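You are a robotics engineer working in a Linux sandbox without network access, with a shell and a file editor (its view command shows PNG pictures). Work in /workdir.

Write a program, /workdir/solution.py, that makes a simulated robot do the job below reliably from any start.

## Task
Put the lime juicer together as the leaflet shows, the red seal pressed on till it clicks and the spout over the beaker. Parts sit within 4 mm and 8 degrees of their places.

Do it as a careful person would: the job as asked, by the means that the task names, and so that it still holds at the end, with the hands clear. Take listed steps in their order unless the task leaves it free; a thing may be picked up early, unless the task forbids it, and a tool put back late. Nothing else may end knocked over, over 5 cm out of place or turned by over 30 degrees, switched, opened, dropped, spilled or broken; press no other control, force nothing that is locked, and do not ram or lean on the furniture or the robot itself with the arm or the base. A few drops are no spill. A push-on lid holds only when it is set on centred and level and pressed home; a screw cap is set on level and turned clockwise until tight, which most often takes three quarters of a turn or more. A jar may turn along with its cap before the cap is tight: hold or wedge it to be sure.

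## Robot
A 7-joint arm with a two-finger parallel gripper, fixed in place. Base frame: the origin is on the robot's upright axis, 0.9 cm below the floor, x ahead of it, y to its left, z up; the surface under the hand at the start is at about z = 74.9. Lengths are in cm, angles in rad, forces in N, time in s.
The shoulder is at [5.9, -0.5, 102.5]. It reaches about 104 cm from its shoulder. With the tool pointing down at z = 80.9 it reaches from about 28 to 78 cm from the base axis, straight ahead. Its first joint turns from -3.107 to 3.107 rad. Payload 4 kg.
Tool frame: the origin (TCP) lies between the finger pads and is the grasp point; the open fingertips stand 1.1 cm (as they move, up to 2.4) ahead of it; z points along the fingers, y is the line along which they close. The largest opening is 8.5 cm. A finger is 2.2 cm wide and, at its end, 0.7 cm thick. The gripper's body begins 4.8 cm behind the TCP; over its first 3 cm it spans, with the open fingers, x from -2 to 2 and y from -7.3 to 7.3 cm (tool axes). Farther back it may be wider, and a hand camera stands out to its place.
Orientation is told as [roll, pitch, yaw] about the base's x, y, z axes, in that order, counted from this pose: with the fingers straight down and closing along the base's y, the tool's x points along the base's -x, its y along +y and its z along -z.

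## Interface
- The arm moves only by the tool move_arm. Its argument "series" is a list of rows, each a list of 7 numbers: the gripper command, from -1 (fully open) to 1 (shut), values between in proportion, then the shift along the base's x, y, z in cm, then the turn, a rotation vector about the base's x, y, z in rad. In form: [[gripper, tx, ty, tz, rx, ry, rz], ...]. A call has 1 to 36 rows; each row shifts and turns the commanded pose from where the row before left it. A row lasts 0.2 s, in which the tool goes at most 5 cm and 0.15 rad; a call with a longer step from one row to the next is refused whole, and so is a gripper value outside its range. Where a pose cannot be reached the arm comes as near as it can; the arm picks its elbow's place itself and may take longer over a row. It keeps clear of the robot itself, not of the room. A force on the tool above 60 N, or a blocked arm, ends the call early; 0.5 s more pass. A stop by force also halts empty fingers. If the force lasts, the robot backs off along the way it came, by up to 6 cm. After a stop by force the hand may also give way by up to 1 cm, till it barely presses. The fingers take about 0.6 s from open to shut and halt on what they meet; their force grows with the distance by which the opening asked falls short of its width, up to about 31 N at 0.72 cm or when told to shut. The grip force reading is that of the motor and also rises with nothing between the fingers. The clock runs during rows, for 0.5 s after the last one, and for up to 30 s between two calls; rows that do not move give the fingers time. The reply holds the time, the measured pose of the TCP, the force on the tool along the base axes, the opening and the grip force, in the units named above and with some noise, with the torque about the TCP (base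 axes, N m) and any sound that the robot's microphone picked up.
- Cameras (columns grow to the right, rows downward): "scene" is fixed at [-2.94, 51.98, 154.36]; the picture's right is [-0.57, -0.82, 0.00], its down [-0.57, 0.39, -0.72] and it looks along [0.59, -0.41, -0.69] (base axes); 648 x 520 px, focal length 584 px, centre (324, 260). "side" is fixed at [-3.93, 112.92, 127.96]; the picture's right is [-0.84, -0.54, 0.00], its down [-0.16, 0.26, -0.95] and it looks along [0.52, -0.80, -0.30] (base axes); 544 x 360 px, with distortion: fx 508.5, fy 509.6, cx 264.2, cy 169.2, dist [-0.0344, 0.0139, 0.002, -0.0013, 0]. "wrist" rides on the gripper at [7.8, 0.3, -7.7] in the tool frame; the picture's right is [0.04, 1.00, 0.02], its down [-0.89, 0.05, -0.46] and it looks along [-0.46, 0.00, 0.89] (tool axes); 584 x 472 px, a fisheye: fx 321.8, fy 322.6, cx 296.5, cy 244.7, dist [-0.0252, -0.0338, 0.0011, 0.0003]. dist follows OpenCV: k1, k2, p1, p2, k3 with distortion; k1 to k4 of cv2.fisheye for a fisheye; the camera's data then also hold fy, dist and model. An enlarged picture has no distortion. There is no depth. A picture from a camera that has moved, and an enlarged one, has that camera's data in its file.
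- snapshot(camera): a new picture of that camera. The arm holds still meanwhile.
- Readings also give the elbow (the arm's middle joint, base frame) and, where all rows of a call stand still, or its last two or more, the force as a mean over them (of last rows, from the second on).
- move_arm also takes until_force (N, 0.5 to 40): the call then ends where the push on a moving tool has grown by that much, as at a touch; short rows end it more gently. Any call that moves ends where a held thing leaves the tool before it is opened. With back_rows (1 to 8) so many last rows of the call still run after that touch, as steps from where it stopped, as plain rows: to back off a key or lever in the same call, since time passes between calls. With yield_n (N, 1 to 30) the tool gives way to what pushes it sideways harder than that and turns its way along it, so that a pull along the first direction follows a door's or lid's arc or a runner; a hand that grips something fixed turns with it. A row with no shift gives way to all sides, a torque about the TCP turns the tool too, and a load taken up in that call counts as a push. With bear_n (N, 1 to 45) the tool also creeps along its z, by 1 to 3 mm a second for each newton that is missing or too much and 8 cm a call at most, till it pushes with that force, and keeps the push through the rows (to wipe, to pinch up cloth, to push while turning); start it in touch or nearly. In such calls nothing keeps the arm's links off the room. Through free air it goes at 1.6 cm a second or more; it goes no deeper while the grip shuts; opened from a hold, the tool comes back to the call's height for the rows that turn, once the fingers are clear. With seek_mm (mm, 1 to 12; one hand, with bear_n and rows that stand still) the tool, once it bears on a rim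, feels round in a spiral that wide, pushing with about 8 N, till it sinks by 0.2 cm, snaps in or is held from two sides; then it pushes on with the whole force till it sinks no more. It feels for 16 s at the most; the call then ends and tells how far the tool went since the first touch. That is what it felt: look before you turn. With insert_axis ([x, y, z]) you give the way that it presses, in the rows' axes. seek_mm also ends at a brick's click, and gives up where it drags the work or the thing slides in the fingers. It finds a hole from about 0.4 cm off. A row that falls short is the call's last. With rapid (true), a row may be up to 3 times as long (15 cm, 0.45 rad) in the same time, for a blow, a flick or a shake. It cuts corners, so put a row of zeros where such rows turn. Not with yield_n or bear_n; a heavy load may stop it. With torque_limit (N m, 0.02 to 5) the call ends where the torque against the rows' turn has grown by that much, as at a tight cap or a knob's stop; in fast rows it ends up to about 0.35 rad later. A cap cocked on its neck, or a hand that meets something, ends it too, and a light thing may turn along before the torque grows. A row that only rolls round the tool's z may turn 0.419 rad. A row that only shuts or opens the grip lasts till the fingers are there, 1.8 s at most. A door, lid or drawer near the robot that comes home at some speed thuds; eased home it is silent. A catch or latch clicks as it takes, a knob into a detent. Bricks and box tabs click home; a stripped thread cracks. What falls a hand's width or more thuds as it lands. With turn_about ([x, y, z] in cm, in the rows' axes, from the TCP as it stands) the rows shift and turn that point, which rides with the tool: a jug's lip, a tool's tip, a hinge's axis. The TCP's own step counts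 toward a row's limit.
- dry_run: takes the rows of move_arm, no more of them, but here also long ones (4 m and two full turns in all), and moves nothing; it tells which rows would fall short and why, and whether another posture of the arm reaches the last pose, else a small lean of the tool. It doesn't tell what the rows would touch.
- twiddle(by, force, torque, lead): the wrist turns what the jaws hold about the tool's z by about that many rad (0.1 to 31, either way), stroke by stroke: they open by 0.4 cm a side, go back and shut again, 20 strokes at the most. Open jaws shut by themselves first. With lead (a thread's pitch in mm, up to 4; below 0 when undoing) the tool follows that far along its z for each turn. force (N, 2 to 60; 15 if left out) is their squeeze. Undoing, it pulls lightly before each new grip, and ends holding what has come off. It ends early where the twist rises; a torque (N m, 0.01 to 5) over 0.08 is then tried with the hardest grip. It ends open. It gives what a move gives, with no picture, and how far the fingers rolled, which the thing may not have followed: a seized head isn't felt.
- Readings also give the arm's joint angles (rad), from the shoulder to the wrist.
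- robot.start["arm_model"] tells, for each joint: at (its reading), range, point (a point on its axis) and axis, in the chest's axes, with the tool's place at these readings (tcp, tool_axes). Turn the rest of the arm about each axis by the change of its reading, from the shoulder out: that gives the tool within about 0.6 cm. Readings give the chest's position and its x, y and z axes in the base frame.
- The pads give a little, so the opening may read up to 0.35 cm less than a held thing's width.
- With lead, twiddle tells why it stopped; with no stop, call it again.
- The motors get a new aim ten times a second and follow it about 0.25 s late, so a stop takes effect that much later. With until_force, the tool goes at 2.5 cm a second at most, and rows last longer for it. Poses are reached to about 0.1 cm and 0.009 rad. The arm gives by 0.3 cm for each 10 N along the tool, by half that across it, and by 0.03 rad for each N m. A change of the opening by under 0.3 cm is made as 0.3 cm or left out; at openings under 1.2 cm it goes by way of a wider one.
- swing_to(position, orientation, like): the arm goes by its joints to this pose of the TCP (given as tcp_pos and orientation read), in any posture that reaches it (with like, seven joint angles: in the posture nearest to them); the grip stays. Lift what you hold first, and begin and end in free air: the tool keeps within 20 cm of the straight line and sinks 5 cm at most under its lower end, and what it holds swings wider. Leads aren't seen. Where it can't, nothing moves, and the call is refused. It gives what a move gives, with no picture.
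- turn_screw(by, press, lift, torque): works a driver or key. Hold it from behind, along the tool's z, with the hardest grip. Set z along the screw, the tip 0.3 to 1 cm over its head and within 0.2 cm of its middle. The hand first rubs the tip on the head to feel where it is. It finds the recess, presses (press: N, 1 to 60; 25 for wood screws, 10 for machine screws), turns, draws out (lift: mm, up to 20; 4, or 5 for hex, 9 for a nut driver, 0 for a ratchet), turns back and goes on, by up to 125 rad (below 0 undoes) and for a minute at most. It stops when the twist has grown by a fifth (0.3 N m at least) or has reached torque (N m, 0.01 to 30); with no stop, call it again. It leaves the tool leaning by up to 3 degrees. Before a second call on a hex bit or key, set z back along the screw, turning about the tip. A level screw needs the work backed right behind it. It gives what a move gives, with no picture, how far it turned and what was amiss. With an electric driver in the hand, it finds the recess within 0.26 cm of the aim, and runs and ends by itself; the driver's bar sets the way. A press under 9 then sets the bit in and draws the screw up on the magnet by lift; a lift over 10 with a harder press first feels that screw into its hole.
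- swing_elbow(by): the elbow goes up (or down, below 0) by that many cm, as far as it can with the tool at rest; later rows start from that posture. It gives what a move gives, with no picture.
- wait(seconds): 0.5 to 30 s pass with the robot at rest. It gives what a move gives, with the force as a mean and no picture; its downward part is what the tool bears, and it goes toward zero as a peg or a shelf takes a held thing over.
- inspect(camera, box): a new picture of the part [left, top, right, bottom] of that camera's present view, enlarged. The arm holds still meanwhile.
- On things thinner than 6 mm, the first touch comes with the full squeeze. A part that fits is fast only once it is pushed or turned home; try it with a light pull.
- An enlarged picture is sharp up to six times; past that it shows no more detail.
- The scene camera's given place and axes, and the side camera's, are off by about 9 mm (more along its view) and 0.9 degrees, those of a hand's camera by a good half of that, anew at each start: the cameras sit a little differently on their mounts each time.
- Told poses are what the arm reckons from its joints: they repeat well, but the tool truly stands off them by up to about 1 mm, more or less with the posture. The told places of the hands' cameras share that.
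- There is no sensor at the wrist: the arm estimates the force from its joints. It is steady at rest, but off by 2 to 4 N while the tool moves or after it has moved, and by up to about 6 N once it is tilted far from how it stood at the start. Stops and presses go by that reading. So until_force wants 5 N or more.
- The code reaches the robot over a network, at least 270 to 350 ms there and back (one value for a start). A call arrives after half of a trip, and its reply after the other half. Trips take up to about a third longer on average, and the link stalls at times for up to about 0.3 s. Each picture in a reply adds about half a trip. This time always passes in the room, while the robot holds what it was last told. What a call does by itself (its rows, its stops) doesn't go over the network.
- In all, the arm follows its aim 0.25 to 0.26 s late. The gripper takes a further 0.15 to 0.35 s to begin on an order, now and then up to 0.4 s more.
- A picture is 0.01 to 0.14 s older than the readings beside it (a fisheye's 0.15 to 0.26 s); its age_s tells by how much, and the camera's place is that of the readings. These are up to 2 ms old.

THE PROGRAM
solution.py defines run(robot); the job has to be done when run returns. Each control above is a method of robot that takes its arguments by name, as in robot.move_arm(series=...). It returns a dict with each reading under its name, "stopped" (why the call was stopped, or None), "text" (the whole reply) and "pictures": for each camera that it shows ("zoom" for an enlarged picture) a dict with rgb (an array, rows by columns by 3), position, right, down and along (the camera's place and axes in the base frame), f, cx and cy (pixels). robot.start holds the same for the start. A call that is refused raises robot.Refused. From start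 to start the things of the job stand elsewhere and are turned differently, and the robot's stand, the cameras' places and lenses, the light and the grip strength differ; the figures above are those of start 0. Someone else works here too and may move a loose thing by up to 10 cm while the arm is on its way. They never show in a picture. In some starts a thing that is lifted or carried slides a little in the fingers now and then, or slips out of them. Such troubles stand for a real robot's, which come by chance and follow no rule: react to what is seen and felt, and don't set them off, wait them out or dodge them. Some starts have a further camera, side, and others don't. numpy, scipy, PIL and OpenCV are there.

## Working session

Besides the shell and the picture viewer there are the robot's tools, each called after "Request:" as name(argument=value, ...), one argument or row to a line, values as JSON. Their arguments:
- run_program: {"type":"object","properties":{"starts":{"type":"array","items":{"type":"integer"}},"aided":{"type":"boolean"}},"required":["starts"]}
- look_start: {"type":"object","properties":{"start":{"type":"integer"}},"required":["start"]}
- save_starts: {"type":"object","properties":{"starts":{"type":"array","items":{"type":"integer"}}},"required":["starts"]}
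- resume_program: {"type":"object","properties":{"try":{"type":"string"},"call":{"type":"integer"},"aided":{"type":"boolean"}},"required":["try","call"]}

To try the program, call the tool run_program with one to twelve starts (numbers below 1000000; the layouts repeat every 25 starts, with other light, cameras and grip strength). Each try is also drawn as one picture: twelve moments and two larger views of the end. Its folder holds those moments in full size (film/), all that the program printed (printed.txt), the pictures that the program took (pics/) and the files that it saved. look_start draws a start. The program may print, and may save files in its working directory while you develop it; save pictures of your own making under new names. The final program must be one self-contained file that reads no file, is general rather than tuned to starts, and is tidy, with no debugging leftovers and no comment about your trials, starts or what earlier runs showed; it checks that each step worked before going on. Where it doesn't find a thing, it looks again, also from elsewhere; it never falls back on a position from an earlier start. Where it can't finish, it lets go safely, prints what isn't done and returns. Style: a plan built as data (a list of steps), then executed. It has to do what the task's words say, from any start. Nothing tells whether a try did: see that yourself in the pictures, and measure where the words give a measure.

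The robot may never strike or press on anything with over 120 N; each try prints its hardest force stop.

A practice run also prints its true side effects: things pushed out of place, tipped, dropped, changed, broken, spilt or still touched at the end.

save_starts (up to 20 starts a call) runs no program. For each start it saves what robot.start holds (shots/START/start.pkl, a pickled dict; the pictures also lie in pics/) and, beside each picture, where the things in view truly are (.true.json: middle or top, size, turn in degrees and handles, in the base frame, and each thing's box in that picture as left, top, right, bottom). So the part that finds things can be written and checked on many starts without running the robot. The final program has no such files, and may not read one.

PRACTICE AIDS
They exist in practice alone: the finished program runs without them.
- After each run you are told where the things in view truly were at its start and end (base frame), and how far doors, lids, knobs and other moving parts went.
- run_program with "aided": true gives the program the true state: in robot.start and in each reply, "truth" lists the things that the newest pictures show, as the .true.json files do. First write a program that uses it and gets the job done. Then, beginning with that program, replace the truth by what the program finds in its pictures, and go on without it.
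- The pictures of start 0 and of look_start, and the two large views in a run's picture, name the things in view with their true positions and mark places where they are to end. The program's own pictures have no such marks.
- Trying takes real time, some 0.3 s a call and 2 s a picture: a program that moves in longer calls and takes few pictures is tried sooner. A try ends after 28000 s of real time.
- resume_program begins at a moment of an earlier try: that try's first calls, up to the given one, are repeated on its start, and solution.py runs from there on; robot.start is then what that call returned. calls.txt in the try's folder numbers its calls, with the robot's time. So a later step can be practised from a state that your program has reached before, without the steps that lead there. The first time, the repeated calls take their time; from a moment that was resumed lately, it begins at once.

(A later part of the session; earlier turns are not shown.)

```bash
cd /workdir && cat dev/src/p3_search.py dev/src/p4_arm.py
```

```text
# ---------------------------------------------------------------- finding things on the table

# What marks each thing from above: (cue, height, inner radius, outer radius).
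MARKS = {
    "base": [("edge", 13.4, 6.0, 6.8), ("dark", 13.15, 0.4, 1.1), ("pale", 12, 2.5, 5.0)],
    "beaker": [("edge", 8.5, 2.5, 3.0), ("edge", 8.5, 2.5, 3.0), ("grey", 8.5, 0, 2.3), ("edge", 0.1, 2.55, 3.05)],
    "bowl": [("edge", 4.17, 5.6, 6.1), ("edge", 2.58, 1.4, 1.9), ("grey", 4.17, 2.5, 5.2)],
    "lid": [("edge", 0.9, 5.85, 6.35), ("dark", 3.4, 0, 1.0), ("pale", 1, 3.0, 5.6)],
    "sieve": [("edge", 2, 5.7, 6.2), ("edge", 0.2, 1.85, 2.35), ("dark", 2, 3.8, 5.6)],
    "guard": [("edge", 4.93, 5.6, 6.1), ("edge", 0.1, 5.6, 6.1), ("green", 2.5, 5.65, 6.05)],
    "cone": [("green", 1.5, 0, 2.3), ("green", 1.5, 1.5, 2.4), ("edge", 1.0, 2.6, 3.1)],
    "coupling": [("edge", 3.1, 0.35, 0.8), ("edge", 3.0, 0.85, 1.35), ("pale", 3.1, 0.65, 1.0), ("pale", 1.2, 0, 0.9)],
    "seal": [("red", 0.7, 0.7, 1.2), ("red", 0.7, 0.7, 1.2), ("edge", 0.5, 1.1, 1.6)],
}
# The colour by which a part shows however it lies, and the radius of that patch.
PATCHES = {"beaker": ("grey", 3.0), "bowl": ("grey", 5.0), "lid": ("pale", 5.0), "sieve": ("dark", 5.5),
           "guard": ("green", 6.5), "cone": ("green", 2.2), "coupling": ("pale", 1.1), "seal": ("red", 1.1)}
# Where the base's tray and the bowl's spout stand out: (from radius, to radius, height).
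NOSES = {"base": (7.8, 13.3, 0.8), "bowl": (6.6, 9.0, 0.9)}
GRID = 0.25
AREA = np.stack(np.meshgrid(np.arange(20, 108, 1.0), np.arange(-76, 60, 1.0), [0.0], indexing="ij"), -1)[:, :, 0]


def sample(image, pixels):
    return cv2.remap(image, pixels.astype(np.float32), None, cv2.INTER_LINEAR)


def finer(image):
    return cv2.resize(image.astype(np.float32), None, fx=1 / GRID, fy=1 / GRID)


def colour_cues(rgb, wood):
    """How red, green, dark, pale and grey each pixel is (0 to 1), judged against the table's colour."""
    own = np.log(rgb.astype(np.float32) + 8)
    red, green, blue = np.moveaxis(own - np.log(wood + 8, dtype=np.float32), -1, 0)
    cues = {"red": np.minimum(red - green, 2 * (red - blue) + 0.2) / 0.25 - 0.2,
            "green": np.minimum((green - red) / 0.12 - 0.2, (own[..., 1] - own[..., 2]) / 0.2 - 1),
            "dark": -(red + green) / 0.7 - 0.3,
            "pale": np.minimum(blue / 0.2 - 0.3, green / 0.15 + 1.5),
            "grey": (blue - red) / 0.15 - 0.4}
    return {name: np.clip(cue, 0, 1) for name, cue in cues.items()}


def changes(before, now):
    """How much each pixel differs (0 to 1) from all pixels near it in an earlier picture."""
    before, now = (np.log(cv2.blur(rgb, (3, 3)).astype(np.float32) + 16) for rgb in (before, now))
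    now -= np.median(now - before, (0, 1))
    near = np.ones((7, 7))
    return np.clip(np.maximum(now - cv2.dilate(before, near), cv2.erode(before, near) - now).max(2) / 0.08 - 0.5, 0, 1)


def ring_edges(image, kernel, angles):
    """How well the picture's edges run along the ring `kernel`, for each place of its centre."""
    dx, dy = (cv2.Sobel(image, cv2.CV_32F, *order, scale=1 / 8) for order in ((1, 0), (0, 1)))
    straight, skew = (dx ** 2 - dy ** 2).sum(2), (2 * dx * dy).sum(2)
    energy = np.hypot(straight, skew) + 6.0 ** 2
    return (cv2.filter2D(straight / energy, -1, kernel * np.cos(2 * angles))
            + cv2.filter2D(skew / energy, -1, kernel * np.sin(2 * angles)))


def peaks(scores, places, apart, count):
    """The best scores whose places lie well apart, each with its place."""
    scores = scores.copy()
    for _ in range(count):
        best = np.unravel_index(scores.argmax(), scores.shape)
        yield scores[best], places[best]
        scores[np.linalg.norm(places - places[best], axis=-1) < apart] = -1


class Survey:
    """Wide pictures of the table, and the likeliest places of things in them."""

    def __init__(self, views, room):
        self.views, self.room, self.cues = views, room, []
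        middle = AREA[20:62, 36:106].reshape(-1, 3) + UP * room.table
        for view in views:
            pixels = view.project(middle[view.shows(middle)])
            wood = np.median(sample(view.rgb, pixels[None]) if len(pixels) > 200 else view.rgb, (0, 1))
            self.cues.append(colour_cues(view.rgb, wood))

    def _chances(self, marks, others, slack):
        """For each place on the table, how well it shows the marks."""
        total = weight = 0
        for view, cues in zip(self.views, self.cues):
            score = shown = 0
            for cue, *sizes in marks:
                height, inner, outer = np.multiply(sizes, self.room.scale)
                plane = AREA + UP * (self.room.table + height)
                pixels = finer(view.project(plane))
                x, y = np.meshgrid(*[np.arange(-(outer // GRID), outer // GRID + 1) * GRID] * 2)
                kernel = (np.hypot(x, y) >= inner) & (np.hypot(x, y) <= outer)
                kernel = kernel / kernel.sum()
                score += (ring_edges(sample(view.rgb, pixels), kernel, np.arctan2(y, x)) if cue == "edge"
                          else cv2.filter2D(sample(cues[cue], pixels), -1, kernel)) / len(marks)
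                shown += cv2.filter2D(finer(view.shows(plane)), -1, kernel) / len(marks)
            shown = shown ** 3 * (1 - sample(view.cover(others), pixels))
            total += shown * cv2.dilate(score, np.ones([2 * round(slack / GRID) + 1] * 2))
            weight += shown
        return cv2.GaussianBlur(total / (weight + 0.35), (0, 0), slack / GRID)

    def _yaws(self, body):
        """The likeliest directions of a tray or spout."""
        if body.name not in NOSES:
            return np.arange(0, body.shape.repeat + 0.01, 0.36)
        inner, outer, height = NOSES[body.name]
        angles = np.arange(0, 2 * np.pi, 0.04)
        points = body.to_world(np.array([circle(radius, height, angles) for radius in np.linspace(inner, outer, 5)]))
        shown = np.array([view.shows(points) * (1 - sample(view.cover([body], trunk=True), view.project(points)))
                          for view in self.views])
        grey = [sample(cues["grey"], view.project(points)) for view, cues in zip(self.views, self.cues)]
        scores = (((shown * grey).sum(0) + 0.05) / (shown.sum(0) + 0.1)).mean(0)
        scores = gaussian_filter1d(scores, 5 if body.name == "base" else 1.5, mode="wrap")
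        return [np.arctan2(y, x) for _, (x, y, _) in peaks(scores, circle(1, 0, angles), 0.4, 3)]

    def find(self, name, others, spread, riders=()):
        """How sure it is that the thing stands on the table, and where. Its riders' poses are given in its frame."""
        layers = [(name, 0)] + [(rider.name, rider.position[2] / rider.scale)
                                for rider in riders if np.hypot(*rider.position[:2]) < 1]
        marks = [(cue, level + height, *radii) for layer, level in layers[-2:] for cue, height, *radii in MARKS[layer]]
        chances = self._chances(marks, others, max(spread[0], GRID))
        places = finer(AREA) + UP * self.room.table
        best = (0.0, None)
        for chance, place in peaks(chances, places, 3.0, 4):
            if chance > max(0.25, best[0]):
                guess = Body(name, pose(place), self.room.scale)
                for matrix in [guess.pose @ spin(yaw) for yaw in self._yaws(guess)]:
                    fit = Fit(guess.at(matrix), self.views, spread, others, [rider.moved(matrix) for rider in riders])
                    best = max(best, ((chance + fit.match) / 2, fit.body), key=lambda pair: pair[0])
        return best

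    def spots(self, name, others, earlier):
        """The likeliest points at which the part's colour has appeared since earlier pictures from the same places."""
        cue, radius = PATCHES[name]
        alike = [body for body in others if cue not in ("red", "green") or PATCHES.get(body.name, [""])[0] == cue]
        for view, cues, before in zip(self.views, self.cues, earlier):
            cues["new"] = cues[cue] * (0.25 + 0.75 * changes(before.rgb, view.rgb)) * (1 - 0.6 * view.cover(alike))
        places, chances = [], []
        for height in (1.2, 3.2, 5.5, (self.room.skyline - self.room.table) / self.room.scale - 1.5):
            places.append(finer(AREA) + UP * (self.room.table + height * self.room.scale))
            patch, rim = (self._chances([("new", height, *radii)], [], GRID)
                          for radii in ((0, radius), (1.6 * radius, 2 * radius)))
            chances.append(patch - rim)
        return [place for chance, place in peaks(np.array(chances), np.array(places), radius + 5, 3) if chance > 0.04]

    def find_leaflet(self):
        """The leaflet is the large pale card at the table's far side."""
        card = SHAPES["leaflet"].solids[0]
        rim = [(side, rise, side * 0.08, 0) for side in (1, -1) for rise in (0.1, 0.3, 0.5)]
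        rim += [(side, 0, 0, -0.05) for side in np.linspace(-0.9, 0.9, 7)]
        inside, outside = ((np.array(rim)[:, :2] + way * np.array(rim)[:, 2:]) @ [card.across, card.slope]
                           for way in (-1, 1))
        x, y, yaw = (grid.ravel() for grid in np.mgrid[58:104:1.0, -40:60:2.0, -0.42:0.43:0.06])
        places = np.c_[x, y, np.full(len(x), self.room.table)]
        turns = Rotation.from_rotvec(yaw[:, None] * UP).as_matrix()
        total = weight = 0
        for view, cues in zip(self.views, self.cues):
            pixels = [view.project(points @ turns.transpose(0, 2, 1) + places[:, None]).astype(int)
                      for points in (inside, outside)]
            shown = view.frames(pixels[0]) & view.frames(pixels[1])
            pale = [cues["pale"][spots[..., 1] * shown, spots[..., 0] * shown] for spots in pixels]
            total, weight = total + pale[0] - pale[1], weight + shown
        scores = (total / (weight + 0.7)).mean(1)
        best = scores.argmax()
        guess = Body("leaflet", pose(places[best], UP * yaw[best]), 1.0)
        return Fit(guess, self.views, doubt(shift=0.8, yaw=0.04, size=0.03)).body


def fit_any_way(part, tilts, views, others):
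    """The best fit of a part whose middle is about known, and which may lie at any of the tilts in any direction."""
    centred = pose(-UP * part.height / 2)
    guesses = [part.at(pose(part.middle, UP * direction) @ pose(turn=(0, tilt, 0)) @ centred) for tilt in tilts
               for direction in np.linspace(0, 2 * np.pi, int(15 * np.sin(tilt)) + 1, endpoint=False)]
    slack = 0.5 + part.shape.radius / 8
    fits = sorted((Fit(guess, views, doubt(slack, slack, 0.15, 0.15), others) for guess in guesses),
                  key=lambda fit: -fit.match)
    guesses = [fit.body.at(fit.body.pose @ spin(turn))
               for fit in fits[:3] for turn in np.arange(0, part.shape.repeat + 0.01, 0.36)]
    return max((Fit(guess, views, doubt(0.2, 0.2, 0.06, 0.15), others) for guess in guesses), key=lambda fit: fit.match)


# ---------------------------------------------------------------- the arm


class Trouble(Exception):
    """Something did not go as planned; the step looks again and starts over."""


class NoWay(Trouble):
    """The hand cannot get somewhere; nothing has moved."""


class Arm:
    """Moves the tool and takes the hand camera's pictures."""

    def __init__(self, robot):
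        self.robot, self.reading = robot, robot.start
        self.aim, self.command = self.pose, -1.0
        self.clicks = 0
        model = robot.start["arm_model"]
        joints, chest = np.array(model["point"]), np.array(robot.start["chest position"])
        self.shoulder = chest + [*joints[0, :2], joints[1, 2]]
        self.upper, self.lower, self.hand = np.linalg.norm(
            np.diff([joints[1], joints[3], joints[5], model["tcp"]], axis=0), axis=1)
        self.shortest, self.longest = 27.0, self.upper + self.lower - 1.1
        self.mount = np.zeros(6)
        self.lens = inverse(self.pose) @ View(robot.start["pictures"]["wrist"], self.mount).told
        self.held = None  # the body in the fingers, with its pose in the tool frame
        self.least_opening = 0.0  # fingers that close farther have lost it

    @property
    def pose(self):
        matrix = pose(self.reading["tcp_pos"])
        matrix[:3, :3] = Rotation.from_euler("xyz", self.reading["orientation"]).as_matrix() @ np.diag([-1, 1, -1])
        return matrix

    @property
    def opening(self):
        return self.reading["grip_width"]

    @property
    def force(self):
        return np.array(self.reading["contact_force"])

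    def wrist(self, poses):
        """The wrist's centre as seen from the shoulder."""
        return poses[..., :3, 3] - self.hand * poses[..., :3, 2] - self.shoulder

    def bearing(self, point):
        return np.arctan2(point[1] - self.shoulder[1], point[0] - self.shoulder[0])

    def posture(self, poses):
        """Joint angles that reach each pose with the elbow up."""
        poses = np.reshape(poses, (-1, 4, 4))
        wrist = self.wrist(poses)
        span = np.linalg.norm(wrist, axis=1)
        swing = np.arctan2(wrist[:, 1], wrist[:, 0])
        bend = np.arccos(np.clip((span ** 2 - self.upper ** 2 - self.lower ** 2) / (2 * self.upper * self.lower), -1, 1))
        lift = np.arccos(wrist[:, 2] / span) - np.arctan2(np.sin(bend), self.upper / self.lower + np.cos(bend))
        forearm = Rotation.from_euler("ZY", np.c_[swing, lift + bend]).as_matrix()
        rest = forearm.transpose(0, 2, 1) @ poses[:, :3, :3]
        return np.c_[swing, lift, 0 * lift, bend, -np.arctan2(rest[:, 1, 2], rest[:, 0, 2]),
                     np.arccos(np.clip(rest[:, 2, 2], -1, 1)), np.arctan2(rest[:, 2, 1], rest[:, 2, 0])]

    def strain(self, poses):
        """0 for poses that are easy to reach, 1 for each joint at its limit, infinite beyond."""
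        joints = self.posture(poses)
        span = np.linalg.norm(self.wrist(np.reshape(poses, (-1, 4, 4))), axis=1)
        ranges = [(span, self.longest - 4, self.longest), (span, self.shortest + 3, self.shortest),
                  (abs(joints[:, 4]), 1.0, 1.5), (joints[:, 5], 1.65, 1.92), (joints[:, 5], 0.45, 0.2),
                  (abs(joints[:, 6]), 1.6, 2.8)]
        shares = np.array([np.maximum((value - easy) / (limit - easy), 0) for value, easy, limit in ranges])
        return np.where(shares.max(0) > 1.02, np.inf, (shares ** 2).sum(0))

    def bulk(self):
        """Points on the hand and on what it holds, in the tool frame."""
        points = box_points(finger_boxes(self.opening) + HOUSING, 2.5)
        return np.r_[points, self.held.points[::3]] if self.held else points

    def forearm(self, tool):
        """Points on the underside of the forearm."""
        swing, lift = self.posture(tool)[0, :2]
        elbow = self.upper * circle(np.sin(lift), np.cos(lift), np.array([swing]))[0]
        line = self.shoulder + np.linspace(elbow, self.wrist(tool), 12)
        return (line[:, None] + np.r_[circle(4.0, -3.0, np.arange(6.0)), [-5 * UP]]).reshape(-1, 3)

    def drawn_in(self, matrix):
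        """The pose, shifted level toward or from the shoulder as far as the arm's length demands."""
        wrist = self.wrist(matrix)
        limits = np.sqrt(np.maximum(np.array([self.shortest, self.longest]) ** 2 - wrist[2] ** 2, 0))
        distance = np.hypot(*wrist[:2])
        return pose(wrist * [1, 1, 0] * (np.clip(distance, *limits) / distance - 1)) @ matrix

    def to_polar(self, matrix):
        """Bearing, distance and height of a pose, then its heading from that bearing, its lean and its roll."""
        bearing, (heading, lean, roll) = self.bearing(matrix[:3, 3]), hand_angles(matrix)
        distance = np.hypot(*(matrix[:2, 3] - self.shoulder[:2]))
        return np.array([bearing, distance, matrix[2, 3], wrap(heading - bearing), lean, roll])

    def from_polar(self, polar):
        bearing, distance, height, heading, lean, roll = polar
        place = self.shoulder[:2] + distance * np.array([np.cos(bearing), np.sin(bearing)])
        return hand_pose([*place, height], bearing + heading, lean, roll)

    def _note(self, reading):
        """Takes a reply. The joints stick a little, so a small miss corrects the aim only in part."""
        self.reading = reading
        if reading["stopped"] or self.error(self.aim) > 0.5:
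            self.aim = self.pose
        self.aim = between(self.aim, self.pose, max(0.25, 1 - 0.15 / (self.error(self.aim) + 1e-6)))
        heard = reading["text"].partition("heard:")[2].partition("\n")[0]
        self.clicks += "snap" in heard or "click" in heard
        if self.held and ("left the" in str(reading["stopped"]) or self.opening < self.least_opening):
            name, self.held = self.held.name, None
            raise Trouble(f"the {name} has slipped out of the fingers")

    def follow(self, poses, rest=0, **options):
        """Goes through the poses, one a row, then rests for some rows. Tells why it stopped early, if it did."""
        poses = poses + [poses[-1] if poses else self.aim] * rest
        for first in range(0, len(poses), 36):
            trail = [self.aim, *poses[first:first + 36]]
            rows = [[self.command, *(b - a)[:3, 3], *turn_between(a, b)] for a, b in zip(trail, trail[1:])]
            self.aim = trail[-1]
            self._note(self.robot.move_arm(series=np.array(rows).tolist(), **options))
            if self.reading["stopped"] or "out of reach" in self.reading["text"]:
                return self.reading["stopped"] or "out of reach"
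        return None

    def line(self, goal, stride=3.0, rest=0, **options):
        length, turn = np.linalg.norm([(goal - self.aim)[:3, 3], turn_between(self.aim, goal)], axis=1)
        count = int(max(length / stride, turn / 0.12)) + 1
        return self.follow([between(self.aim, goal, (k + 1) / count) for k in range(count)], rest, **options)

    def error(self, goal):
        """How far the tool is from a pose; a turn counts as it would 8 cm from the TCP."""
        return np.hypot(np.linalg.norm((goal - self.pose)[:3, 3]), 8 * np.linalg.norm(turn_between(self.pose, goal)))

    def align(self, goal):
        """Goes straight to a pose nearby and corrects what is left over."""
        for _ in range(3):
            stopped = self.line(goal, 2.0, rest=1)
            if stopped:
                raise Trouble(stopped)
            if self.error(goal) < 0.1:
                break

    def ease(self, goal):
        """Goes straight to a pose and expects to touch nothing on the way."""
        stopped = self.line(goal, 1.0, until_force=9)
        if stopped:
            raise Trouble(stopped)

    def set_opening(self, opening):
        command = float(np.clip(1 - 2 * opening / FULL_OPENING, -1, 1))
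        if command == self.command and abs(self.opening - opening) < 0.1:
            return
        self.command = command
        self.follow([], rest=6)
        for _ in range(3):
            before = self.opening
            if abs(before - opening) < 0.1:
                break
            self.follow([], rest=2)
            if abs(self.opening - before) < 0.03:
                break

    def raise_elbow(self):
        """The elbow drifts sideways over many moves; this brings it back up. It wants room round the hand."""
        posture = self.posture(self.pose)[0]
        if abs(wrap(posture - self.reading["joint angles"])).max() < 0.45:
            return
        try:
            self._note(self.robot.swing_to(position=self.reading["tcp_pos"], orientation=self.reading["orientation"],
                                           like=posture.tolist()))
        except self.robot.Refused:
            self._note(self.robot.swing_elbow(by=10))

    def load_at(self, tool):
        """The held body as it stands with the tool at a pose."""
        return self.held and self.held.at(tool @ self.held.pose)

    def view_from(self, tool, picture=None):
        """The hand camera with the tool at a pose; without a picture it serves to plan with."""
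        view = View(picture or self.robot.start["pictures"]["wrist"], self.mount)
        if picture is None:
            view.told = tool @ self.lens
        view.tool = view.told @ inverse(self.lens)
        view.opening, view.held = self.opening, self.load_at(view.tool)
        return view

    def look(self, points=None):
        """A new picture, enlarged round the points if there are any."""
        box = None if points is None else self.view_from(self.pose).box_round(points)
        if box is None:
            return self.view_from(self.pose, self.robot.snapshot(camera="wrist")["pictures"]["wrist"])
        return self.view_from(self.pose, self.robot.inspect(camera="wrist", box=box)["pictures"]["zoom"])


# ---------------------------------------------------------------- moving among the things

HEADROOM = 2.8
LOW_PARTS = 4.7  # only the base and the beaker stand much taller


@cache
def hand_points(opening):
    """Points on the hand, and how much more room each wants than a fingertip does."""
    fingers = finger_boxes(opening)
    clouds = [box_points(fingers[:4], 0.5), box_points(fingers[4:], 1.0), box_points(HOUSING, 1.5)]
    return np.concatenate(clouds), np.repeat([0, 0.15, 0.6], [len(cloud) for cloud in clouds])


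class Room:
    """What is known of the table, and ways across it that keep clear of everything."""

    def __init__(self, arm):
        self.arm = arm
        self.bodies = {}
        self.outline = np.zeros((0, 2), np.float32)  # of the part of the table on which things have stood
        self.stack = ["base"]  # and what sits on it
        self.table, self.scale = 74.0, 0.97  # first guesses, until the base is measured

    @property
    def skyline(self):
        """The top of the tallest thing that may be moved."""
        return max([body.top for body in self.others("leaflet")], default=self.table + SHAPES["base"].height)

    @property
    def stack_points(self):
        return np.concatenate([self.bodies[name].points for name in self.stack])

    def group(self, name):
        """A thing's name, followed by the names of all that moves with it."""
        return self.stack if name == "base" else [name]

    def update(self, body):
        """Takes over a new measurement."""
        change = body.pose @ inverse(self.bodies[body.name].pose)
        for name in self.group(body.name):
            self.bodies[name] = self.bodies[name].moved(change)

    def stands(self, body):
        """Whether the body stands upright on the bare table."""
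        return abs(body.position[2] - self.table) < 0.2 and tilt_of(body.pose) < 0.25 / body.shape.radius

    def is_on_stack(self, name):
        body = self.bodies.get(name)
        return body is not None and body.position[2] > self.table + 0.6 and self.bodies["base"].gap(
            body.middle[None] * [1, 1, 0] + UP * self.table)[0] == 0

    def inland(self, point):
        """How far a point lies within the table's known outline."""
        return cv2.pointPolygonTest(self.outline, tuple(point[:2]), True)

    def others(self, *names):
        return [body for name, body in self.bodies.items() if name not in names]

    def clearance(self, points, wants=0.0, bodies=None):
        """The least distance of the points from the bodies, less what each point wants."""
        low, high = points.min(0)[:2], points.max(0)[:2]
        least = FAR
        for body in self.bodies.values() if bodies is None else bodies:
            extent = np.hypot(*body.shape.high[:2]) * body.scale + FAR
            if np.linalg.norm(np.clip(body.middle[:2], low, high) - body.middle[:2]) < extent:
                least = min(least, (body.gap(points) - wants).min())
        return least

    def _route(self, goal, height, distance):
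        """The legs of a way up, across at that height and within that distance, and down."""
        arm = self.arm
        start, end = arm.to_polar(arm.aim), arm.to_polar(goal)
        tops = [np.r_[polar[:2], max(polar[2], height), polar[3:]] for polar in (start, end)]
        inner = [np.r_[polar[0], min(polar[1], distance), polar[2:]] for polar in tops]
        stations = [start, tops[0], *inner, tops[1], end]
        stride = 3.5 if arm.held else 4.5
        legs = []
        for a, b in zip(stations, stations[1:]):
            change = b - a
            length = np.linalg.norm(change[:3] * [max(a[1], b[1]), 1, 1.2])
            turn = np.hypot(change[0] + change[3], change[4]) + abs(change[5])
            count = int(np.ceil(max(length / stride, turn / 0.135) - 1e-6))
            legs.append([arm.drawn_in(arm.from_polar(a + change * (k + 1) / count)) for k in range(count)])
        return legs

    def _best_route(self, goal):
        """The lowest way with room to spare. On a long way, an empty hand stays above everything."""
        arm, points = self.arm, self.arm.bulk()
        floor = self.table
        if np.hypot(*(arm.pose - goal)[:2, 3]) > 6:
            floor = self.table + LOW_PARTS if arm.held else self.skyline
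        best, best_room = None, -np.inf
        lowest = (max if arm.held else min)(arm.pose[2, 3], goal[2, 3])
        for height in np.arange(lowest, max(lowest, self.table + 38) + 1, 2.0):
            for distance in (99, 62, 50, 42):
                legs = self._route(goal, height, distance)
                across = legs[0][-1:] + legs[1] + legs[2] + legs[3]
                if not across:
                    return legs
                if arm.held and distance < 99 and min(self.inland(matrix[:3, 3]) for matrix in across) < 2:
                    break
                clouds = np.array([apply(matrix, points) for matrix in across])
                room = min(clouds[..., 2].min() - floor, HEADROOM)
                if room <= best_room + 0.05:
                    break
                room = min(room, *map(self.clearance, clouds)) - 0.5 * np.isinf(arm.strain(across)).any()
                if room >= HEADROOM:
                    return legs
                if room > best_room + 0.05:
                    best, best_room = legs, room
        if best_room < 0.5:
            raise NoWay("no free way for the hand")
        return best

    def travel(self, goal):
        """Goes up, across and straight down to the goal, or as near to it as the arm is long."""
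        for _ in range(3):
            legs = [leg for leg in self._best_route(goal) if leg]
            stopped = self.arm.follow([matrix for leg in legs for matrix in leg + leg[-1:]], rest=1)
            if stopped == "out of reach":
                self.arm.raise_elbow()
            elif stopped:
                raise Trouble(stopped)
            elif self.arm.error(self.arm.drawn_in(goal)) < 0.8:
                return
        raise Trouble("the arm does not reach its goal")

    def viewpoint(self, body, target, distance, heading=None, lean=0.25, margin=3.5):
        """A free tool pose, near the one asked for, from which the camera sees the body's point `target`."""
        arm = self.arm
        heading = arm.to_polar(arm.pose)[3] * 0.6 if heading is None else heading
        options = np.stack(np.meshgrid(np.arange(-2.4, 2.5, 0.4), np.arange(-0.2, 0.9, 0.15),
                                       distance + np.array([-4, 0, 3, 6, 10, 15]), [0.1, 0.3, 0.5]), -1).reshape(-1, 4)
        poses = []
        for turn, slant, away, aside in options:
            spot = LENS + away * np.array([-np.sin(aside), 0, np.cos(aside)])
            poses.append(hand_pose(target, arm.bearing(target) + turn, slant) @ pose(-spot))
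        costs = abs(options - [heading, lean, distance, 0.4]) @ [0.6, 1.5, 0.08, 1.5] + 0.5 * arm.strain(poses)
        points, marks, others = arm.bulk(), body.points[::12], self.others(body.name)
        best, best_cost = None, np.inf
        for k in np.argsort(costs):
            if costs[k] >= best_cost:
                break
            cloud = apply(poses[k], points)
            if cloud[:, 2].min() > self.table + 11 and self.clearance(cloud) >= margin:
                cost = costs[k] + 2.5 * (1 - arm.view_from(poses[k]).shows(marks, others).mean())
                if cost < best_cost:
                    best, best_cost = poses[k], cost
        if best is None:
            raise NoWay(f"no place from which to see the {body.name}")
        return best

    def free_places(self, part):
        """Points on the bare table, within easy reach, at which the part could be set down; the best first."""
        radius = np.linalg.norm(part.points - part.middle, axis=1).max()
        disc = np.concatenate([circle(share * radius, 0, np.arange(0, 6.2, 0.3)) for share in (0.3, 0.7, 1)])
        ranked = []
        for place in AREA[::2, ::2].reshape(-1, 3) + UP * self.table:
            if self.inland(place) > 4:
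                distance = np.hypot(*(place - self.arm.shoulder)[:2])
                cost = 0.08 * abs(distance - 52) + 0.01 * np.linalg.norm(place - part.position)
                ranked.append((cost - self.clearance(place + disc) - self.clearance(place + disc / 2), place))
        return [place for _, place in sorted(ranked, key=lambda pair: pair[0])]
```

```bash
cd /workdir && cat dev/src/p5_plan.py
```

```text
# ---------------------------------------------------------------- the plan


@dataclass(frozen=True)
class Grip:
    """Where the fingers pinch a part, in the measures of its shape."""

    width: float         # of what lies between the pads
    low: float           # height of the fingertips
    high: float          # top of what is pinched
    offset: float = 0.0  # from the part's axis, if its wall is pinched
    cost: float = 0.0
    heading: float = np.pi / 2  # of the hand, if the pads have to lie on flats or ribs
    past: float = np.inf  # how far the pads may reach past the axis of a part that lies on its side
    soft: float = 0.0    # rubber is squeezed by just this much, so that it stays round


@dataclass(frozen=True)
class Step:
    """One picture of the leaflet: a part and its seat, in the measures of the base."""

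    part: str
    onto: str
    seat: tuple          # where the part's foot ends up
    depth: float         # how far above its seat the part first meets what guides it
    grips: tuple
    period: float = 0.0  # the turn after which it fits again; 0 if it fits any way round
    clicks: bool = False
    tilts: tuple = (0.75, 1.05)  # at which it may come to lie after a fall
    steady: float = 0.6          # the tilt from which it still falls back on its foot
    hover: tuple = None  # where the part is carried to, if not to right above its seat


ON_SIDE, ON_HEAD = np.pi / 2, np.pi
PLAN = [
    Step("beaker", "base", (10.2, 0, 1.0), 0.6, (Grip(5.6, 5.6, 8.5), Grip(5.6, 6.6, 8.5, cost=0.3)),
         tilts=(ON_SIDE, ON_HEAD), steady=0.25, hover=(13.7, 0, 8.5)),
    Step("seal", "base", (0, 0, 13.2), 3.4,
         (Grip(2.6, 0.15, 0.85, soft=0.27), Grip(2.6, -0.6, 0.85, cost=4.0, past=0.9, soft=0.27)),
         clicks=True, tilts=(0.9, ON_SIDE), steady=0.9),
    Step("bowl", "base", (0, 0, 12.0), 2.2, (Grip(3.7, 0.75, 2.6), Grip(0.3, 2.2, 4.2, offset=5.85, cost=2.0)),
         period=2 * np.pi),
    Step("sieve", "bowl", (0, 0, 14.55), 1.7, (Grip(0.25, 2.15, 3.1, offset=5.45),)),
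    Step("coupling", "base", (0, 0, 14.1), 2.5,
         (Grip(2.0, 1.3, 3.0), Grip(2.3, 0.4, 3.0, cost=4.0, heading=0.0, past=0.75)),
         period=np.pi / 3, tilts=(ON_SIDE, ON_HEAD), steady=0.25),
    Step("cone", "coupling", (0, 0, 15.3), 2.0, (Grip(5.5, 0.15, 1.1, heading=np.pi / 12),),
         period=np.pi / 6, tilts=(0.9, ON_SIDE, 2.25), steady=0.8),
    Step("guard", "sieve", (0, 0, 16.5), 1.1, (Grip(0.3, 2.8, 4.9, offset=5.85),)),
    Step("lid", "guard", (0, 0, 20.85), 0.65, (Grip(2.6, 1.8, 3.4),)),
]


# ---------------------------------------------------------------- choosing a grasp

SPARES = (2.0, 1.2, 0.7)  # by how much the fingers may open wider than a part; the first is liked best


@dataclass
class Reach:
    """A way to have the hand on a part: which way round the part counts, and how wide the fingers open."""

    cost: float = np.inf
    turn: float = 0.0
    opening: float = FULL_OPENING


@dataclass
class Grasp:
    grip: Grip
    hold: np.ndarray  # the tool in the part's frame
    pick: Reach
    place: Reach
    cost: float


def hold_on(grip, scale, heading, lean, side):
    """The tool in the part's frame, with the pinched place in the middle of the pads' overlap."""
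    tool = hand_pose((0, 0, 0), 0, lean)
    tip = fingertip(grip.width * scale)
    pad = apply(tool, box_points([((-PAD_HALF_WIDTH, 0, tip - 3.7), (PAD_HALF_WIDTH, 0, tip))], 0.1))
    lift = grip.low * scale - pad[:, 2].min()
    ahead = max(pad[pad[:, 2] + lift <= grip.high * scale, 0].mean(), pad[:, 0].max() - grip.past * scale)
    return spin(heading) @ pose((-ahead, side * grip.offset * scale, lift)) @ tool


def best_reach(room, body, grip, hold, period, budget=np.inf, axis=None, extra_cost=0.0):
    """The easiest way round the axis (the body's own, if none is given) to have the hand on it, coming from above."""
    arm, others = room.arm, room.others(body.name)
    turns = np.arange(0, 2 * np.pi - 0.01, period or np.pi / 12)
    pivot = body.pose if axis is None else axis
    poses = np.array([pivot @ spin(turn) @ inverse(pivot) @ body.pose for turn in turns])
    tools = poses @ hold
    _, _, _, twists, _, rolls = np.transpose([arm.to_polar(tool) for tool in tools])
    beside_stack = np.hypot(*(body.middle - room.bodies["base"].middle)[:2]) < body.shape.radius + 11
    rise = max(room.skyline + 3 - body.position[2], 7) if beside_stack else 7
    costs = np.maximum(arm.strain(tools), arm.strain(raised(tools, rise))) + 0.1 * twists ** 2 + extra_cost
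    costs += np.where(abs(rolls) < 0.22, 20 * rolls ** 2, np.inf)
    way_down = UP * np.c_[[0, 1.5, 3, 5][:4 if tilt_of(body.pose) > 0.15 else 1]]
    best = Reach(budget)
    for k in np.argsort(costs):
        if costs[k] >= best.cost:
            break
        turned = body.at(poses[k])
        if room.clearance(arm.forearm(tools[k])) < 2 or (axis is not None and room.clearance(turned.points) < 0.6):
            continue
        for spare in SPARES:
            opening = round(min(grip.width * body.scale + spare, FULL_OPENING), 1)
            points, wants = hand_points(opening)
            cloud = apply(tools[k], points)
            if (cloud[:, 2] - wants).min() < room.table + 0.05:
                continue
            free = room.clearance(cloud, wants, others)
            cost = costs[k] + 0.3 / spare + 0.3 / np.clip(free, 0.01, 1.2)
            if cost < best.cost and free > 0.2 and (turned.gap(cloud + way_down[:, None]) - wants).min() > 0.05:
                best = Reach(cost, turns[k], opening)
            if free > 1.2:
                break
    return best if best.cost < budget else Reach()


def best_grasp(room, step, part, goal=None):
    """The easiest grasp that lifts the part and, if there is a goal, also sets it down there; or None."""
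    headings = np.arange(24) * np.pi / 12 if part.name in NOSES else [0]
    tilt = tilt_of(part.pose) if goal is None else 0.0
    leans = [lean for lean in np.arange(-42, 42) * 0.075 if -0.32 - tilt < lean < 0.77 + tilt]
    options = [(grip.cost + 5 * lean ** 2 + abs(lean) + 20 * max(-0.5 - lean, 0), grip, heading, lean, side)
               for grip in step.grips for heading in grip.heading + np.array(headings) for lean in leans
               for side in ((1, -1) if grip.offset else (0,))]
    best = None
    for cost, grip, heading, lean, side in sorted(options, key=lambda option: option[0]):
        if part.name in NOSES:
            cost += 1.2 * max(abs(wrap(heading)) - 1.2, 0)  # the camera should see the spout
        budget = (best.cost if best else 200) - cost
        if budget < 0.4 or (goal is not None and grip.past < np.inf):
            continue
        hold = hold_on(grip, part.scale, heading, lean, side)
        pick = best_reach(room, part, grip, hold, step.period, budget)
        if pick.cost < budget:
            place = Reach(0) if goal is None else best_reach(room, part.at(goal), grip, hold, step.period,
                                                             budget - pick.cost)
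            if place.cost < np.inf:
                best = Grasp(grip, hold, pick, place, cost + pick.cost + place.cost)
    return best


def best_rest(room, step, grip):
    """The tool's pose and opening with which to leave the held part on the bare table.

    The part is stood on its foot if the hand can lean that far. Otherwise it is laid on its side,
    with its head toward the robot, from where the next grasp can stand it up.
    """
    arm = room.arm
    hand = hand_points(round(arm.opening, 1))[0]
    options = []
    for lean in np.arange(-0.75, 1.2, 0.05):
        tool = hand_pose((0, 0, 0), 0, lean)
        tilt = tilt_of(arm.load_at(tool).pose)
        if tilt < step.steady:
            options.append((tilt, tool, False))
        elif abs(tilt - min(max(step.tilts), step.tilts[0] + 1.4) if step.part == "cone" else tilt - ON_SIDE) < 0.1:
            options.append((2 + abs(lean), tool, True))
    places = room.free_places(arm.load_at(arm.pose))[:120:6]
    for _, tool, lying in sorted(options, key=lambda option: option[0]):
        part = arm.load_at(tool)
        foot = [*part.middle[:2], min(part.points[:, 2].min(), apply(tool, hand)[:, 2].min() - 0.12)]
        for place in places:
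            resting = part.moved(pose(place - foot))
            head = np.arctan2(*resting.pose[1::-1, 2]) + np.arange(24) * np.pi / 12 - arm.bearing(place)
            reach = best_reach(room, resting, grip, inverse(arm.held.pose), 0.0, axis=pose(place),
                               extra_cost=lying * 3 * (abs(wrap(head)) - 2.1) ** 2)
            if reach.cost < np.inf:
                return pose(place) @ spin(reach.turn) @ pose(-np.array(foot)) @ tool, reach.opening
    raise Trouble(f"no place to put the {step.part} down")
```

```bash
cd /workdir && cat dev/src/p6_job.py
```

```text
# ---------------------------------------------------------------- looking

OVERVIEWS = [(0.75, 44, 0.4), (0.35, 57, 0.55), (0, 40, 0.3), (-0.35, 57, 0.55), (-0.8, 50, 0.45)]  # bearing, distance, lean
BASE_VIEWS = [(36, 0, 0.3), (30, -1, 0.55), (17, -2, 0.1), (17, 0, -0.05), (19, 1, 0.55), (30, 2, 0)]  # distance, heading, lean
LEAST_MATCH = 0.33
LEAST_SURENESS = 0.42


class Eyes:
    """Keeps the room's bodies up to date."""

    def __init__(self, room):
        self.room, self.arm = room, room.arm
        self.calibrated = False
        self.misses = 0  # searches in a row that did not find what was wanted
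        self.first_views = {}

    def fit(self, name, views, spread):
        group = self.room.group(name)
        body, *riders = (self.room.bodies[member] for member in group)
        return Fit(body, views, spread, self.room.others(*group), riders)

    def look_at(self, body, distance, heading=None, lean=0.25, target=None, margin=0.0):
        self.room.travel(self.room.viewpoint(body, body.middle if target is None else target, distance, heading, lean))
        return self.arm.look(body.points + margin * unit(body.points - body.middle))

    def overview(self, aside):
        """Wide pictures of the whole table."""
        arm, views = self.arm, []
        order = 1 if arm.pose[1, 3] > 0 else -1
        for bearing, distance, lean in OVERVIEWS[::order]:
            self.room.travel(arm.from_polar([bearing + aside, distance, 114, 0, lean, 0]))
            arm.raise_elbow()
            views.append(arm.look())
        return views[::order]

    def calibrate(self):
        """Measures the camera's mount, the table's height and the juicer's size on the base."""
        room, views = self.room, []
        for distance, heading, lean in BASE_VIEWS:
            base = room.bodies["base"]
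            views.append(self.look_at(base, distance, heading, lean, base.to_world(11 * UP)))
            if self.fit("base", views[-1:], doubt(0.6, 0.6, 0, 0.05, 0.02)).match < 0.45:
                raise Trouble("the base is not where it was")
            self.arm.raise_elbow()
        for spread in (doubt(0.5, 0.6, 0, 0.05, 0.03, 1.0), doubt(0.1, 0.1, 0, 0.01, 0.005, 0.2)):
            fit = self.fit("base", views, spread)
            if fit.worst < 0.4:
                raise Trouble("the pictures of the base do not agree")
            self.arm.mount += fit.mount_change
            room.bodies["base"] = fit.body
        room.table, room.scale = fit.body.position[2], fit.body.scale
        self.calibrated = True

    def find_base(self, survey):
        """Finds the base, with all that has been put on it so far."""
        room = self.room
        riders = [room.bodies[name].moved(inverse(room.bodies["base"].pose)) for name in room.stack[1:]]
        spread = doubt(0.4, yaw=0.15) if self.calibrated else doubt(1.0, 0.7, 0, 0.15, 0.03, 0.5)
        sureness, base = survey.find("base", [], spread, riders)
        if sureness < LEAST_SURENESS:
            raise Trouble("the base is not found")
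        if self.calibrated:
            room.update(base)
            self.locate("base", [self.look_at(base, 30)], doubt(0.3, yaw=0.05))
        else:
            room.bodies = {"base": base, "leaflet": survey.find_leaflet()}
            self.calibrate()
            room.bodies["leaflet"] = survey.find_leaflet()

    def examine(self, step, spot):
        """Looks at a spot from two sides; gives the part if it is there, however it may lie."""
        room = self.room
        part = Body(step.part, pose(spot), room.scale)
        part = part.moved(pose(-UP * part.height / 2))
        views = [self.look_at(part, 24, heading, 0.1, margin=3.0) for heading in (-1.0, 1.0)]
        fit = fit_any_way(part, (0, 0.35, *step.tilts), views, room.others())
        part = fit.body
        if min(fit.match - 0.1, fit.worst) < LEAST_MATCH or part.points[:, 2].min() < room.table - 0.4:
            return None
        if ON_HEAD in step.tilts:  # its two ends look much alike: see one of them from the front
            heading = wrap(np.arctan2(*part.pose[1::-1, 2]) - self.arm.bearing(spot), np.pi)
            views.append(self.look_at(part, 24, heading, 0.3 + np.sin(tilt_of(part.pose))))
            ends = [Fit(way, views, doubt(0.1, 0.1, 0.03, 0.05), room.others()) for way in (part, part.flipped())]
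            part = max(ends, key=lambda fit: (fit.match - LEAST_MATCH) * fit.seen).body
        return part.at(pose((*part.position[:2], room.table), UP * yaw_of(part.pose))) if room.stands(part) else part

    def survey(self, step, closely=False):
        """Looks at the whole table and finds the base and all loose parts anew, that of the step closely if asked."""
        room, held = self.room, self.arm.held
        aside = (0, 0.17, -0.17)[self.misses % 3]
        survey = Survey(self.overview(aside), room)
        earlier = self.first_views.setdefault(aside, survey.views)
        self.misses += 1
        loose = [name for name in MARKS if name not in room.stack and not room.is_on_stack(name)]
        for name in loose:
            room.bodies.pop(name, None)
        if not self.calibrated or self.fit("base", survey.views, doubt(0.1, yaw=0.01)).match < LEAST_MATCH:
            self.find_base(survey)
        for name in sorted(loose, key=lambda name: closely and name == step.part):
            sureness, body = survey.find(name, room.others(), doubt(0.3, yaw=0.15))
            if sureness > LEAST_SURENESS and not (held and name == step.part):
                room.bodies[name] = body
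        if not len(room.outline):
            room.outline = cv2.convexHull(np.float32(np.concatenate([body.points[:, :2] for body in room.others()])))
        if closely and step.part in loose and not held:
            standing = [room.bodies.pop(step.part).middle] if step.part in room.bodies else []
            spots = survey.spots(step.part, room.others(), earlier)
            spots[1:1] = [spot for spot in standing if not spots or np.linalg.norm(spot - spots[0]) > 2]
            for spot in spots:
                with suppress(NoWay):
                    part = self.examine(step, spot)
                    if part:
                        room.bodies[step.part] = part
                        break
        if held or step.part in room.bodies:
            self.misses = 0

    def locate(self, name, views, spread):
        """Measures a thing anew. A loose part that is not there any more is forgotten."""
        if not self.room.stands(self.room.bodies[name]):
            spread = np.maximum(spread, doubt(0.15, 0.15, 0.03, 0.03))
        fit = self.fit(name, views, spread)
        if fit.worst < LEAST_MATCH:
            if name not in self.room.stack:
                del self.room.bodies[name]
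            raise Trouble(f"the {name} is not where it was")
        self.room.update(fit.body)
        return fit.body

    def measure_held(self, grip):
        """Measures how the held part sits between the pads, along which it may slide and pivot."""
        arm = self.arm
        view = arm.look(arm.load_at(arm.pose).points)
        pinch = apply(view.tool, UP * (fingertip(arm.opening) - (grip.high - grip.low) / 2))
        squashed = replace(view.held, scale=view.held.scale * (1 - grip.soft / grip.width / 4))
        for slack in (1, 3):
            fit = Fit(squashed, [view], slack * doubt((0.2, 0.04), 0.25, (0.012, 0.06), 0.04), self.room.others(),
                      pivot=pose(pinch, UP * hand_angles(view.tool)[0]))
            if fit.match > LEAST_MATCH + 0.15 * (slack == 1):
                arm.held = fit.body.moved(inverse(view.tool))
                arm.held.scale = view.held.scale
                return
        raise Trouble(f"the {arm.held.name} has shifted in the fingers")


# ---------------------------------------------------------------- the job


ATTEMPTS = 5
NUDGES = [(0, 0), (0, 0), (0.13, 0), (-0.07, 0.11), (-0.07, -0.11)]  # tried in turn when a part does not go in
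PRESS = Grip(1.5, 1.0, 1.1)  # the fingertips on the seal, one on each side of the shaft
HARDEST_PRESS = 50.0
AWKWARD = 4.5  # a grasp that costs more is worth a detour


class Job:
    def __init__(self, robot):
        self.arm = Arm(robot)
        self.room = Room(self.arm)
        self.eyes = Eyes(self.room)
        self.grasp = None

    def seat(self, step):
        """The pose in which the part belongs: between the base's axis and that of what it sits on."""
        base, below = self.room.bodies["base"], self.room.bodies[step.onto]
        shift = (below.position - base.position) * [0.6, 0.6, 0]
        return pose(base.to_world(np.array(step.seat)) + shift, UP * yaw_of(base.pose))

    def is_seated(self, step):
        if step.part not in self.room.bodies:
            return False
        part, seat = self.room.bodies[step.part], self.seat(step)
        twist = wrap(yaw_of(part.pose) - yaw_of(seat), step.period) if step.period else 0.0
        return np.linalg.norm(part.position - seat[:3, 3]) < 0.28 and tilt_of(part.pose) < 0.06 and abs(twist) < 0.13

    def tool_for(self, goal):
        return goal @ inverse(self.arm.held.pose)

    def pick(self, step, grasp, view):
        arm, room = self.arm, self.room
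        part, hold, grip = room.bodies[step.part], grasp.hold, grasp.grip
        part.pose = part.pose @ spin(grasp.pick.turn)
        above = part.top + 1.0 - apply(part.pose @ hold, hand_points(grasp.pick.opening)[0])[:, 2].min()
        room.travel(raised(part.pose @ hold, above + 3))
        part = self.eyes.locate(part.name, [view, arm.look(part.points)], doubt(0.1, 0.05, yaw=0.03))
        arm.set_opening(grasp.pick.opening)
        arm.ease(raised(part.pose @ hold, above))
        arm.ease(raised(part.pose @ hold, 0.3))
        part = self.eyes.locate(part.name, [arm.look(part.points)], doubt(0.05, yaw=0.005))
        arm.align(part.pose @ hold)
        arm.set_opening(grip.soft and grip.width * part.scale - grip.soft)
        if abs(arm.opening - grip.width * part.scale) > 0.45 or arm.opening < 0.15:
            raise Trouble(f"the fingers missed the {part.name}")
        arm.held, self.grasp = room.bodies.pop(part.name).moved(inverse(arm.pose)), grasp
        arm.least_opening = max(arm.opening - 0.6, 0.1)
        arm.ease(raised(arm.aim, 1.5))

    def lower(self, goal):
        """Lowers the held part gently until it touches; tells how far above the goal it stopped."""
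        self.arm.line(self.tool_for(raised(goal, -0.15)), 0.15, rest=1, until_force=6)
        return self.arm.load_at(self.arm.pose).position[2] - goal[2, 3]

    def release(self, opening):
        arm = self.arm
        part = arm.load_at(arm.pose)
        self.room.bodies[part.name], arm.held = part, None
        arm.set_opening(opening)
        arm.line(raised(arm.aim, max(part.top + 5.5 - arm.pose[2, 3], 3)), 1.5, rest=1)

    def sight(self, step, turn):
        """Measures the held part and the juicer; gives the pose in which the part belongs."""
        self.eyes.measure_held(self.grasp.grip)
        self.eyes.locate("base", [self.arm.look(self.room.stack_points)], doubt(0.1, 0.03, yaw=0.005))
        return self.seat(step) @ spin(turn)

    def insert(self, step):
        arm, room, turn = self.arm, self.room, self.grasp.place.turn
        hover = self.seat(step) @ spin(turn)
        hover[2, 3] = room.skyline + 3
        if step.hover:
            hover[:3, 3] = room.bodies["base"].to_world(np.array(step.hover))
        room.travel(self.tool_for(hover))
        if not step.hover:
            arm.raise_elbow()
        goal = self.sight(step, turn)
        arm.ease(self.tool_for(raised(goal, (hover - goal)[2, 3])))
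        arm.ease(self.tool_for(raised(goal, step.depth + 1.0)))
        for number, nudge in enumerate(NUDGES):
            goal = pose((*nudge, 0)) @ self.sight(step, turn)
            arm.align(self.tool_for(raised(goal, step.depth + 0.5)))
            if self.lower(goal) < 0.4:
                return self.release(self.grasp.place.opening)
            arm.line(self.tool_for(raised(goal, step.depth + 1.0)), 0.5, rest=1)
            if step.part == "cone":  # its socket lies under every second rib
                turn += step.period * (-1) ** number
                arm.align(self.tool_for(raised(self.seat(step) @ spin(turn), step.depth + 1.0)))
        raise Trouble(f"the {step.part} does not go in")

    def put_down(self, step):
        """Leaves the held part on a bare spot of the table."""
        arm = self.arm
        tool, opening = best_rest(self.room, step, self.grasp.grip)
        self.room.travel(raised(tool, LOW_PARTS + HEADROOM))
        if not arm.line(raised(tool, 0.8), 0.5, until_force=8):
            arm.line(raised(tool, -0.15), 0.15, rest=1, until_force=6)
        self.release(opening)
        arm.set_opening(FULL_OPENING)

    def fetch(self, step):
        """Takes the part so that it can be carried to its seat. One that lies or is hard to get at is moved first."""
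        arm, room, eyes = self.arm, self.room, self.eyes
        for moves in range(4):
            if step.part not in room.bodies:
                raise Trouble(f"the {step.part} is not found")
            view = eyes.look_at(room.bodies[step.part], 22)
            arm.raise_elbow()
            part = eyes.locate(step.part, [view], doubt(0.4, yaw=0.2))
            grasp = best_grasp(room, step, part, self.seat(step))
            if grasp and (grasp.cost < AWKWARD or moves):
                return self.pick(step, grasp, view)
            grasp = best_grasp(room, step, part)
            if grasp is None:
                break
            self.pick(step, grasp, view)
            self.put_down(step)
            if tilt_of(part.pose) > 0.1:
                part = eyes.examine(step, room.bodies.pop(step.part).middle)
                if part:
                    room.bodies[step.part] = part
        raise Trouble(f"the hand cannot get at the {step.part}")

    def press(self, step):
        """Presses the seal down, harder and harder, until it clicks. The hand gives way to forces from the side."""
        arm, part = self.arm, self.room.bodies[step.part].at(self.seat(step))
        grasp = best_grasp(self.room, replace(step, grips=(PRESS,), period=np.pi / 3), part)
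        if grasp is None:
            raise Trouble(f"the hand cannot get at the {step.part}")
        tool = part.pose @ spin(grasp.pick.turn) @ grasp.hold
        self.room.travel(raised(tool, step.depth + 1.0))
        arm.set_opening(PRESS.width * part.scale)
        arm.align(raised(tool, step.depth))
        arm.ease(raised(tool, 0.6))
        idle = arm.force
        arm.line(raised(tool, -0.1), 0.15, rest=1, until_force=6)
        for _ in range(24):
            if arm.clicks or arm.force[2] > HARDEST_PRESS:
                break
            arm.follow([pose(0.025 * (arm.force - idle) * [1, 1, 0] - 0.27 * UP) @ arm.aim], rest=2)
        for _ in range(12):
            if arm.force[2] < 7:
                break
            arm.follow([pose(0.025 * (arm.force - idle) * [1, 1, 0] + 0.6 * UP) @ arm.aim], rest=1)
        arm.line(raised(tool, step.depth + 2), 1.0, rest=1)
        if not arm.clicks:
            raise Trouble(f"the {step.part} does not click")

    def check_seat(self, step):
        arm, room, eyes = self.arm, self.room, self.eyes
        part = room.bodies[step.part]
        arm.set_opening(FULL_OPENING)
        views = [arm.look(part.points), eyes.look_at(part, 20, lean=0.6)]
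        eyes.locate("base", [arm.look(room.stack_points)], doubt(0.1, 0.03, yaw=0.01))
        eyes.locate(part.name, views, doubt(0.15, 0.3, 0.05, 0.1))
        if not self.is_seated(step):
            raise Trouble(f"the {step.part} does not sit right")

    def carry_out(self, step):
        if self.is_seated(step):
            self.check_seat(step)
        else:
            self.fetch(step)
            self.insert(step)
        if step.clicks and not self.arm.clicks:
            self.press(step)
        self.check_seat(step)
        self.room.stack.append(step.part)

    def back_off(self):
        """Frees the hand from whatever it does not carry and lifts it clear of everything."""
        arm = self.arm
        if not arm.held:
            arm.set_opening(min(arm.opening + 0.8, FULL_OPENING))
        arm.line(arm.drawn_in(raised(arm.aim, max(self.room.skyline + 10 - arm.pose[2, 3], 0))), 1.5, rest=1)
        if not arm.held:
            arm.set_opening(FULL_OPENING)

    def recover(self, step):
        """Gets back to an empty hand and a table on which everything is known."""
        self.back_off()
        self.eyes.survey(step, closely=self.eyes.calibrated)
        if self.arm.held:
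            self.put_down(step)

    def complete(self, step):
        """Tries a step until it has worked; tells whether it did."""
        self.arm.clicks = 0
        for attempt in range(ATTEMPTS):
            try:
                if attempt:
                    self.recover(step)
                elif not self.eyes.calibrated:
                    self.eyes.survey(step)
                self.carry_out(step)
                return True
            except (Trouble, self.arm.robot.Refused) as trouble:
                print(f"{step.part}: {str(trouble).partition(';')[0]}")
        return False


def run(robot):
    job = Job(robot)
    for number, step in enumerate(PLAN):
        if not job.complete(step):
            print("Not done:", ", ".join(left.part for left in PLAN[number:]))
            break
```

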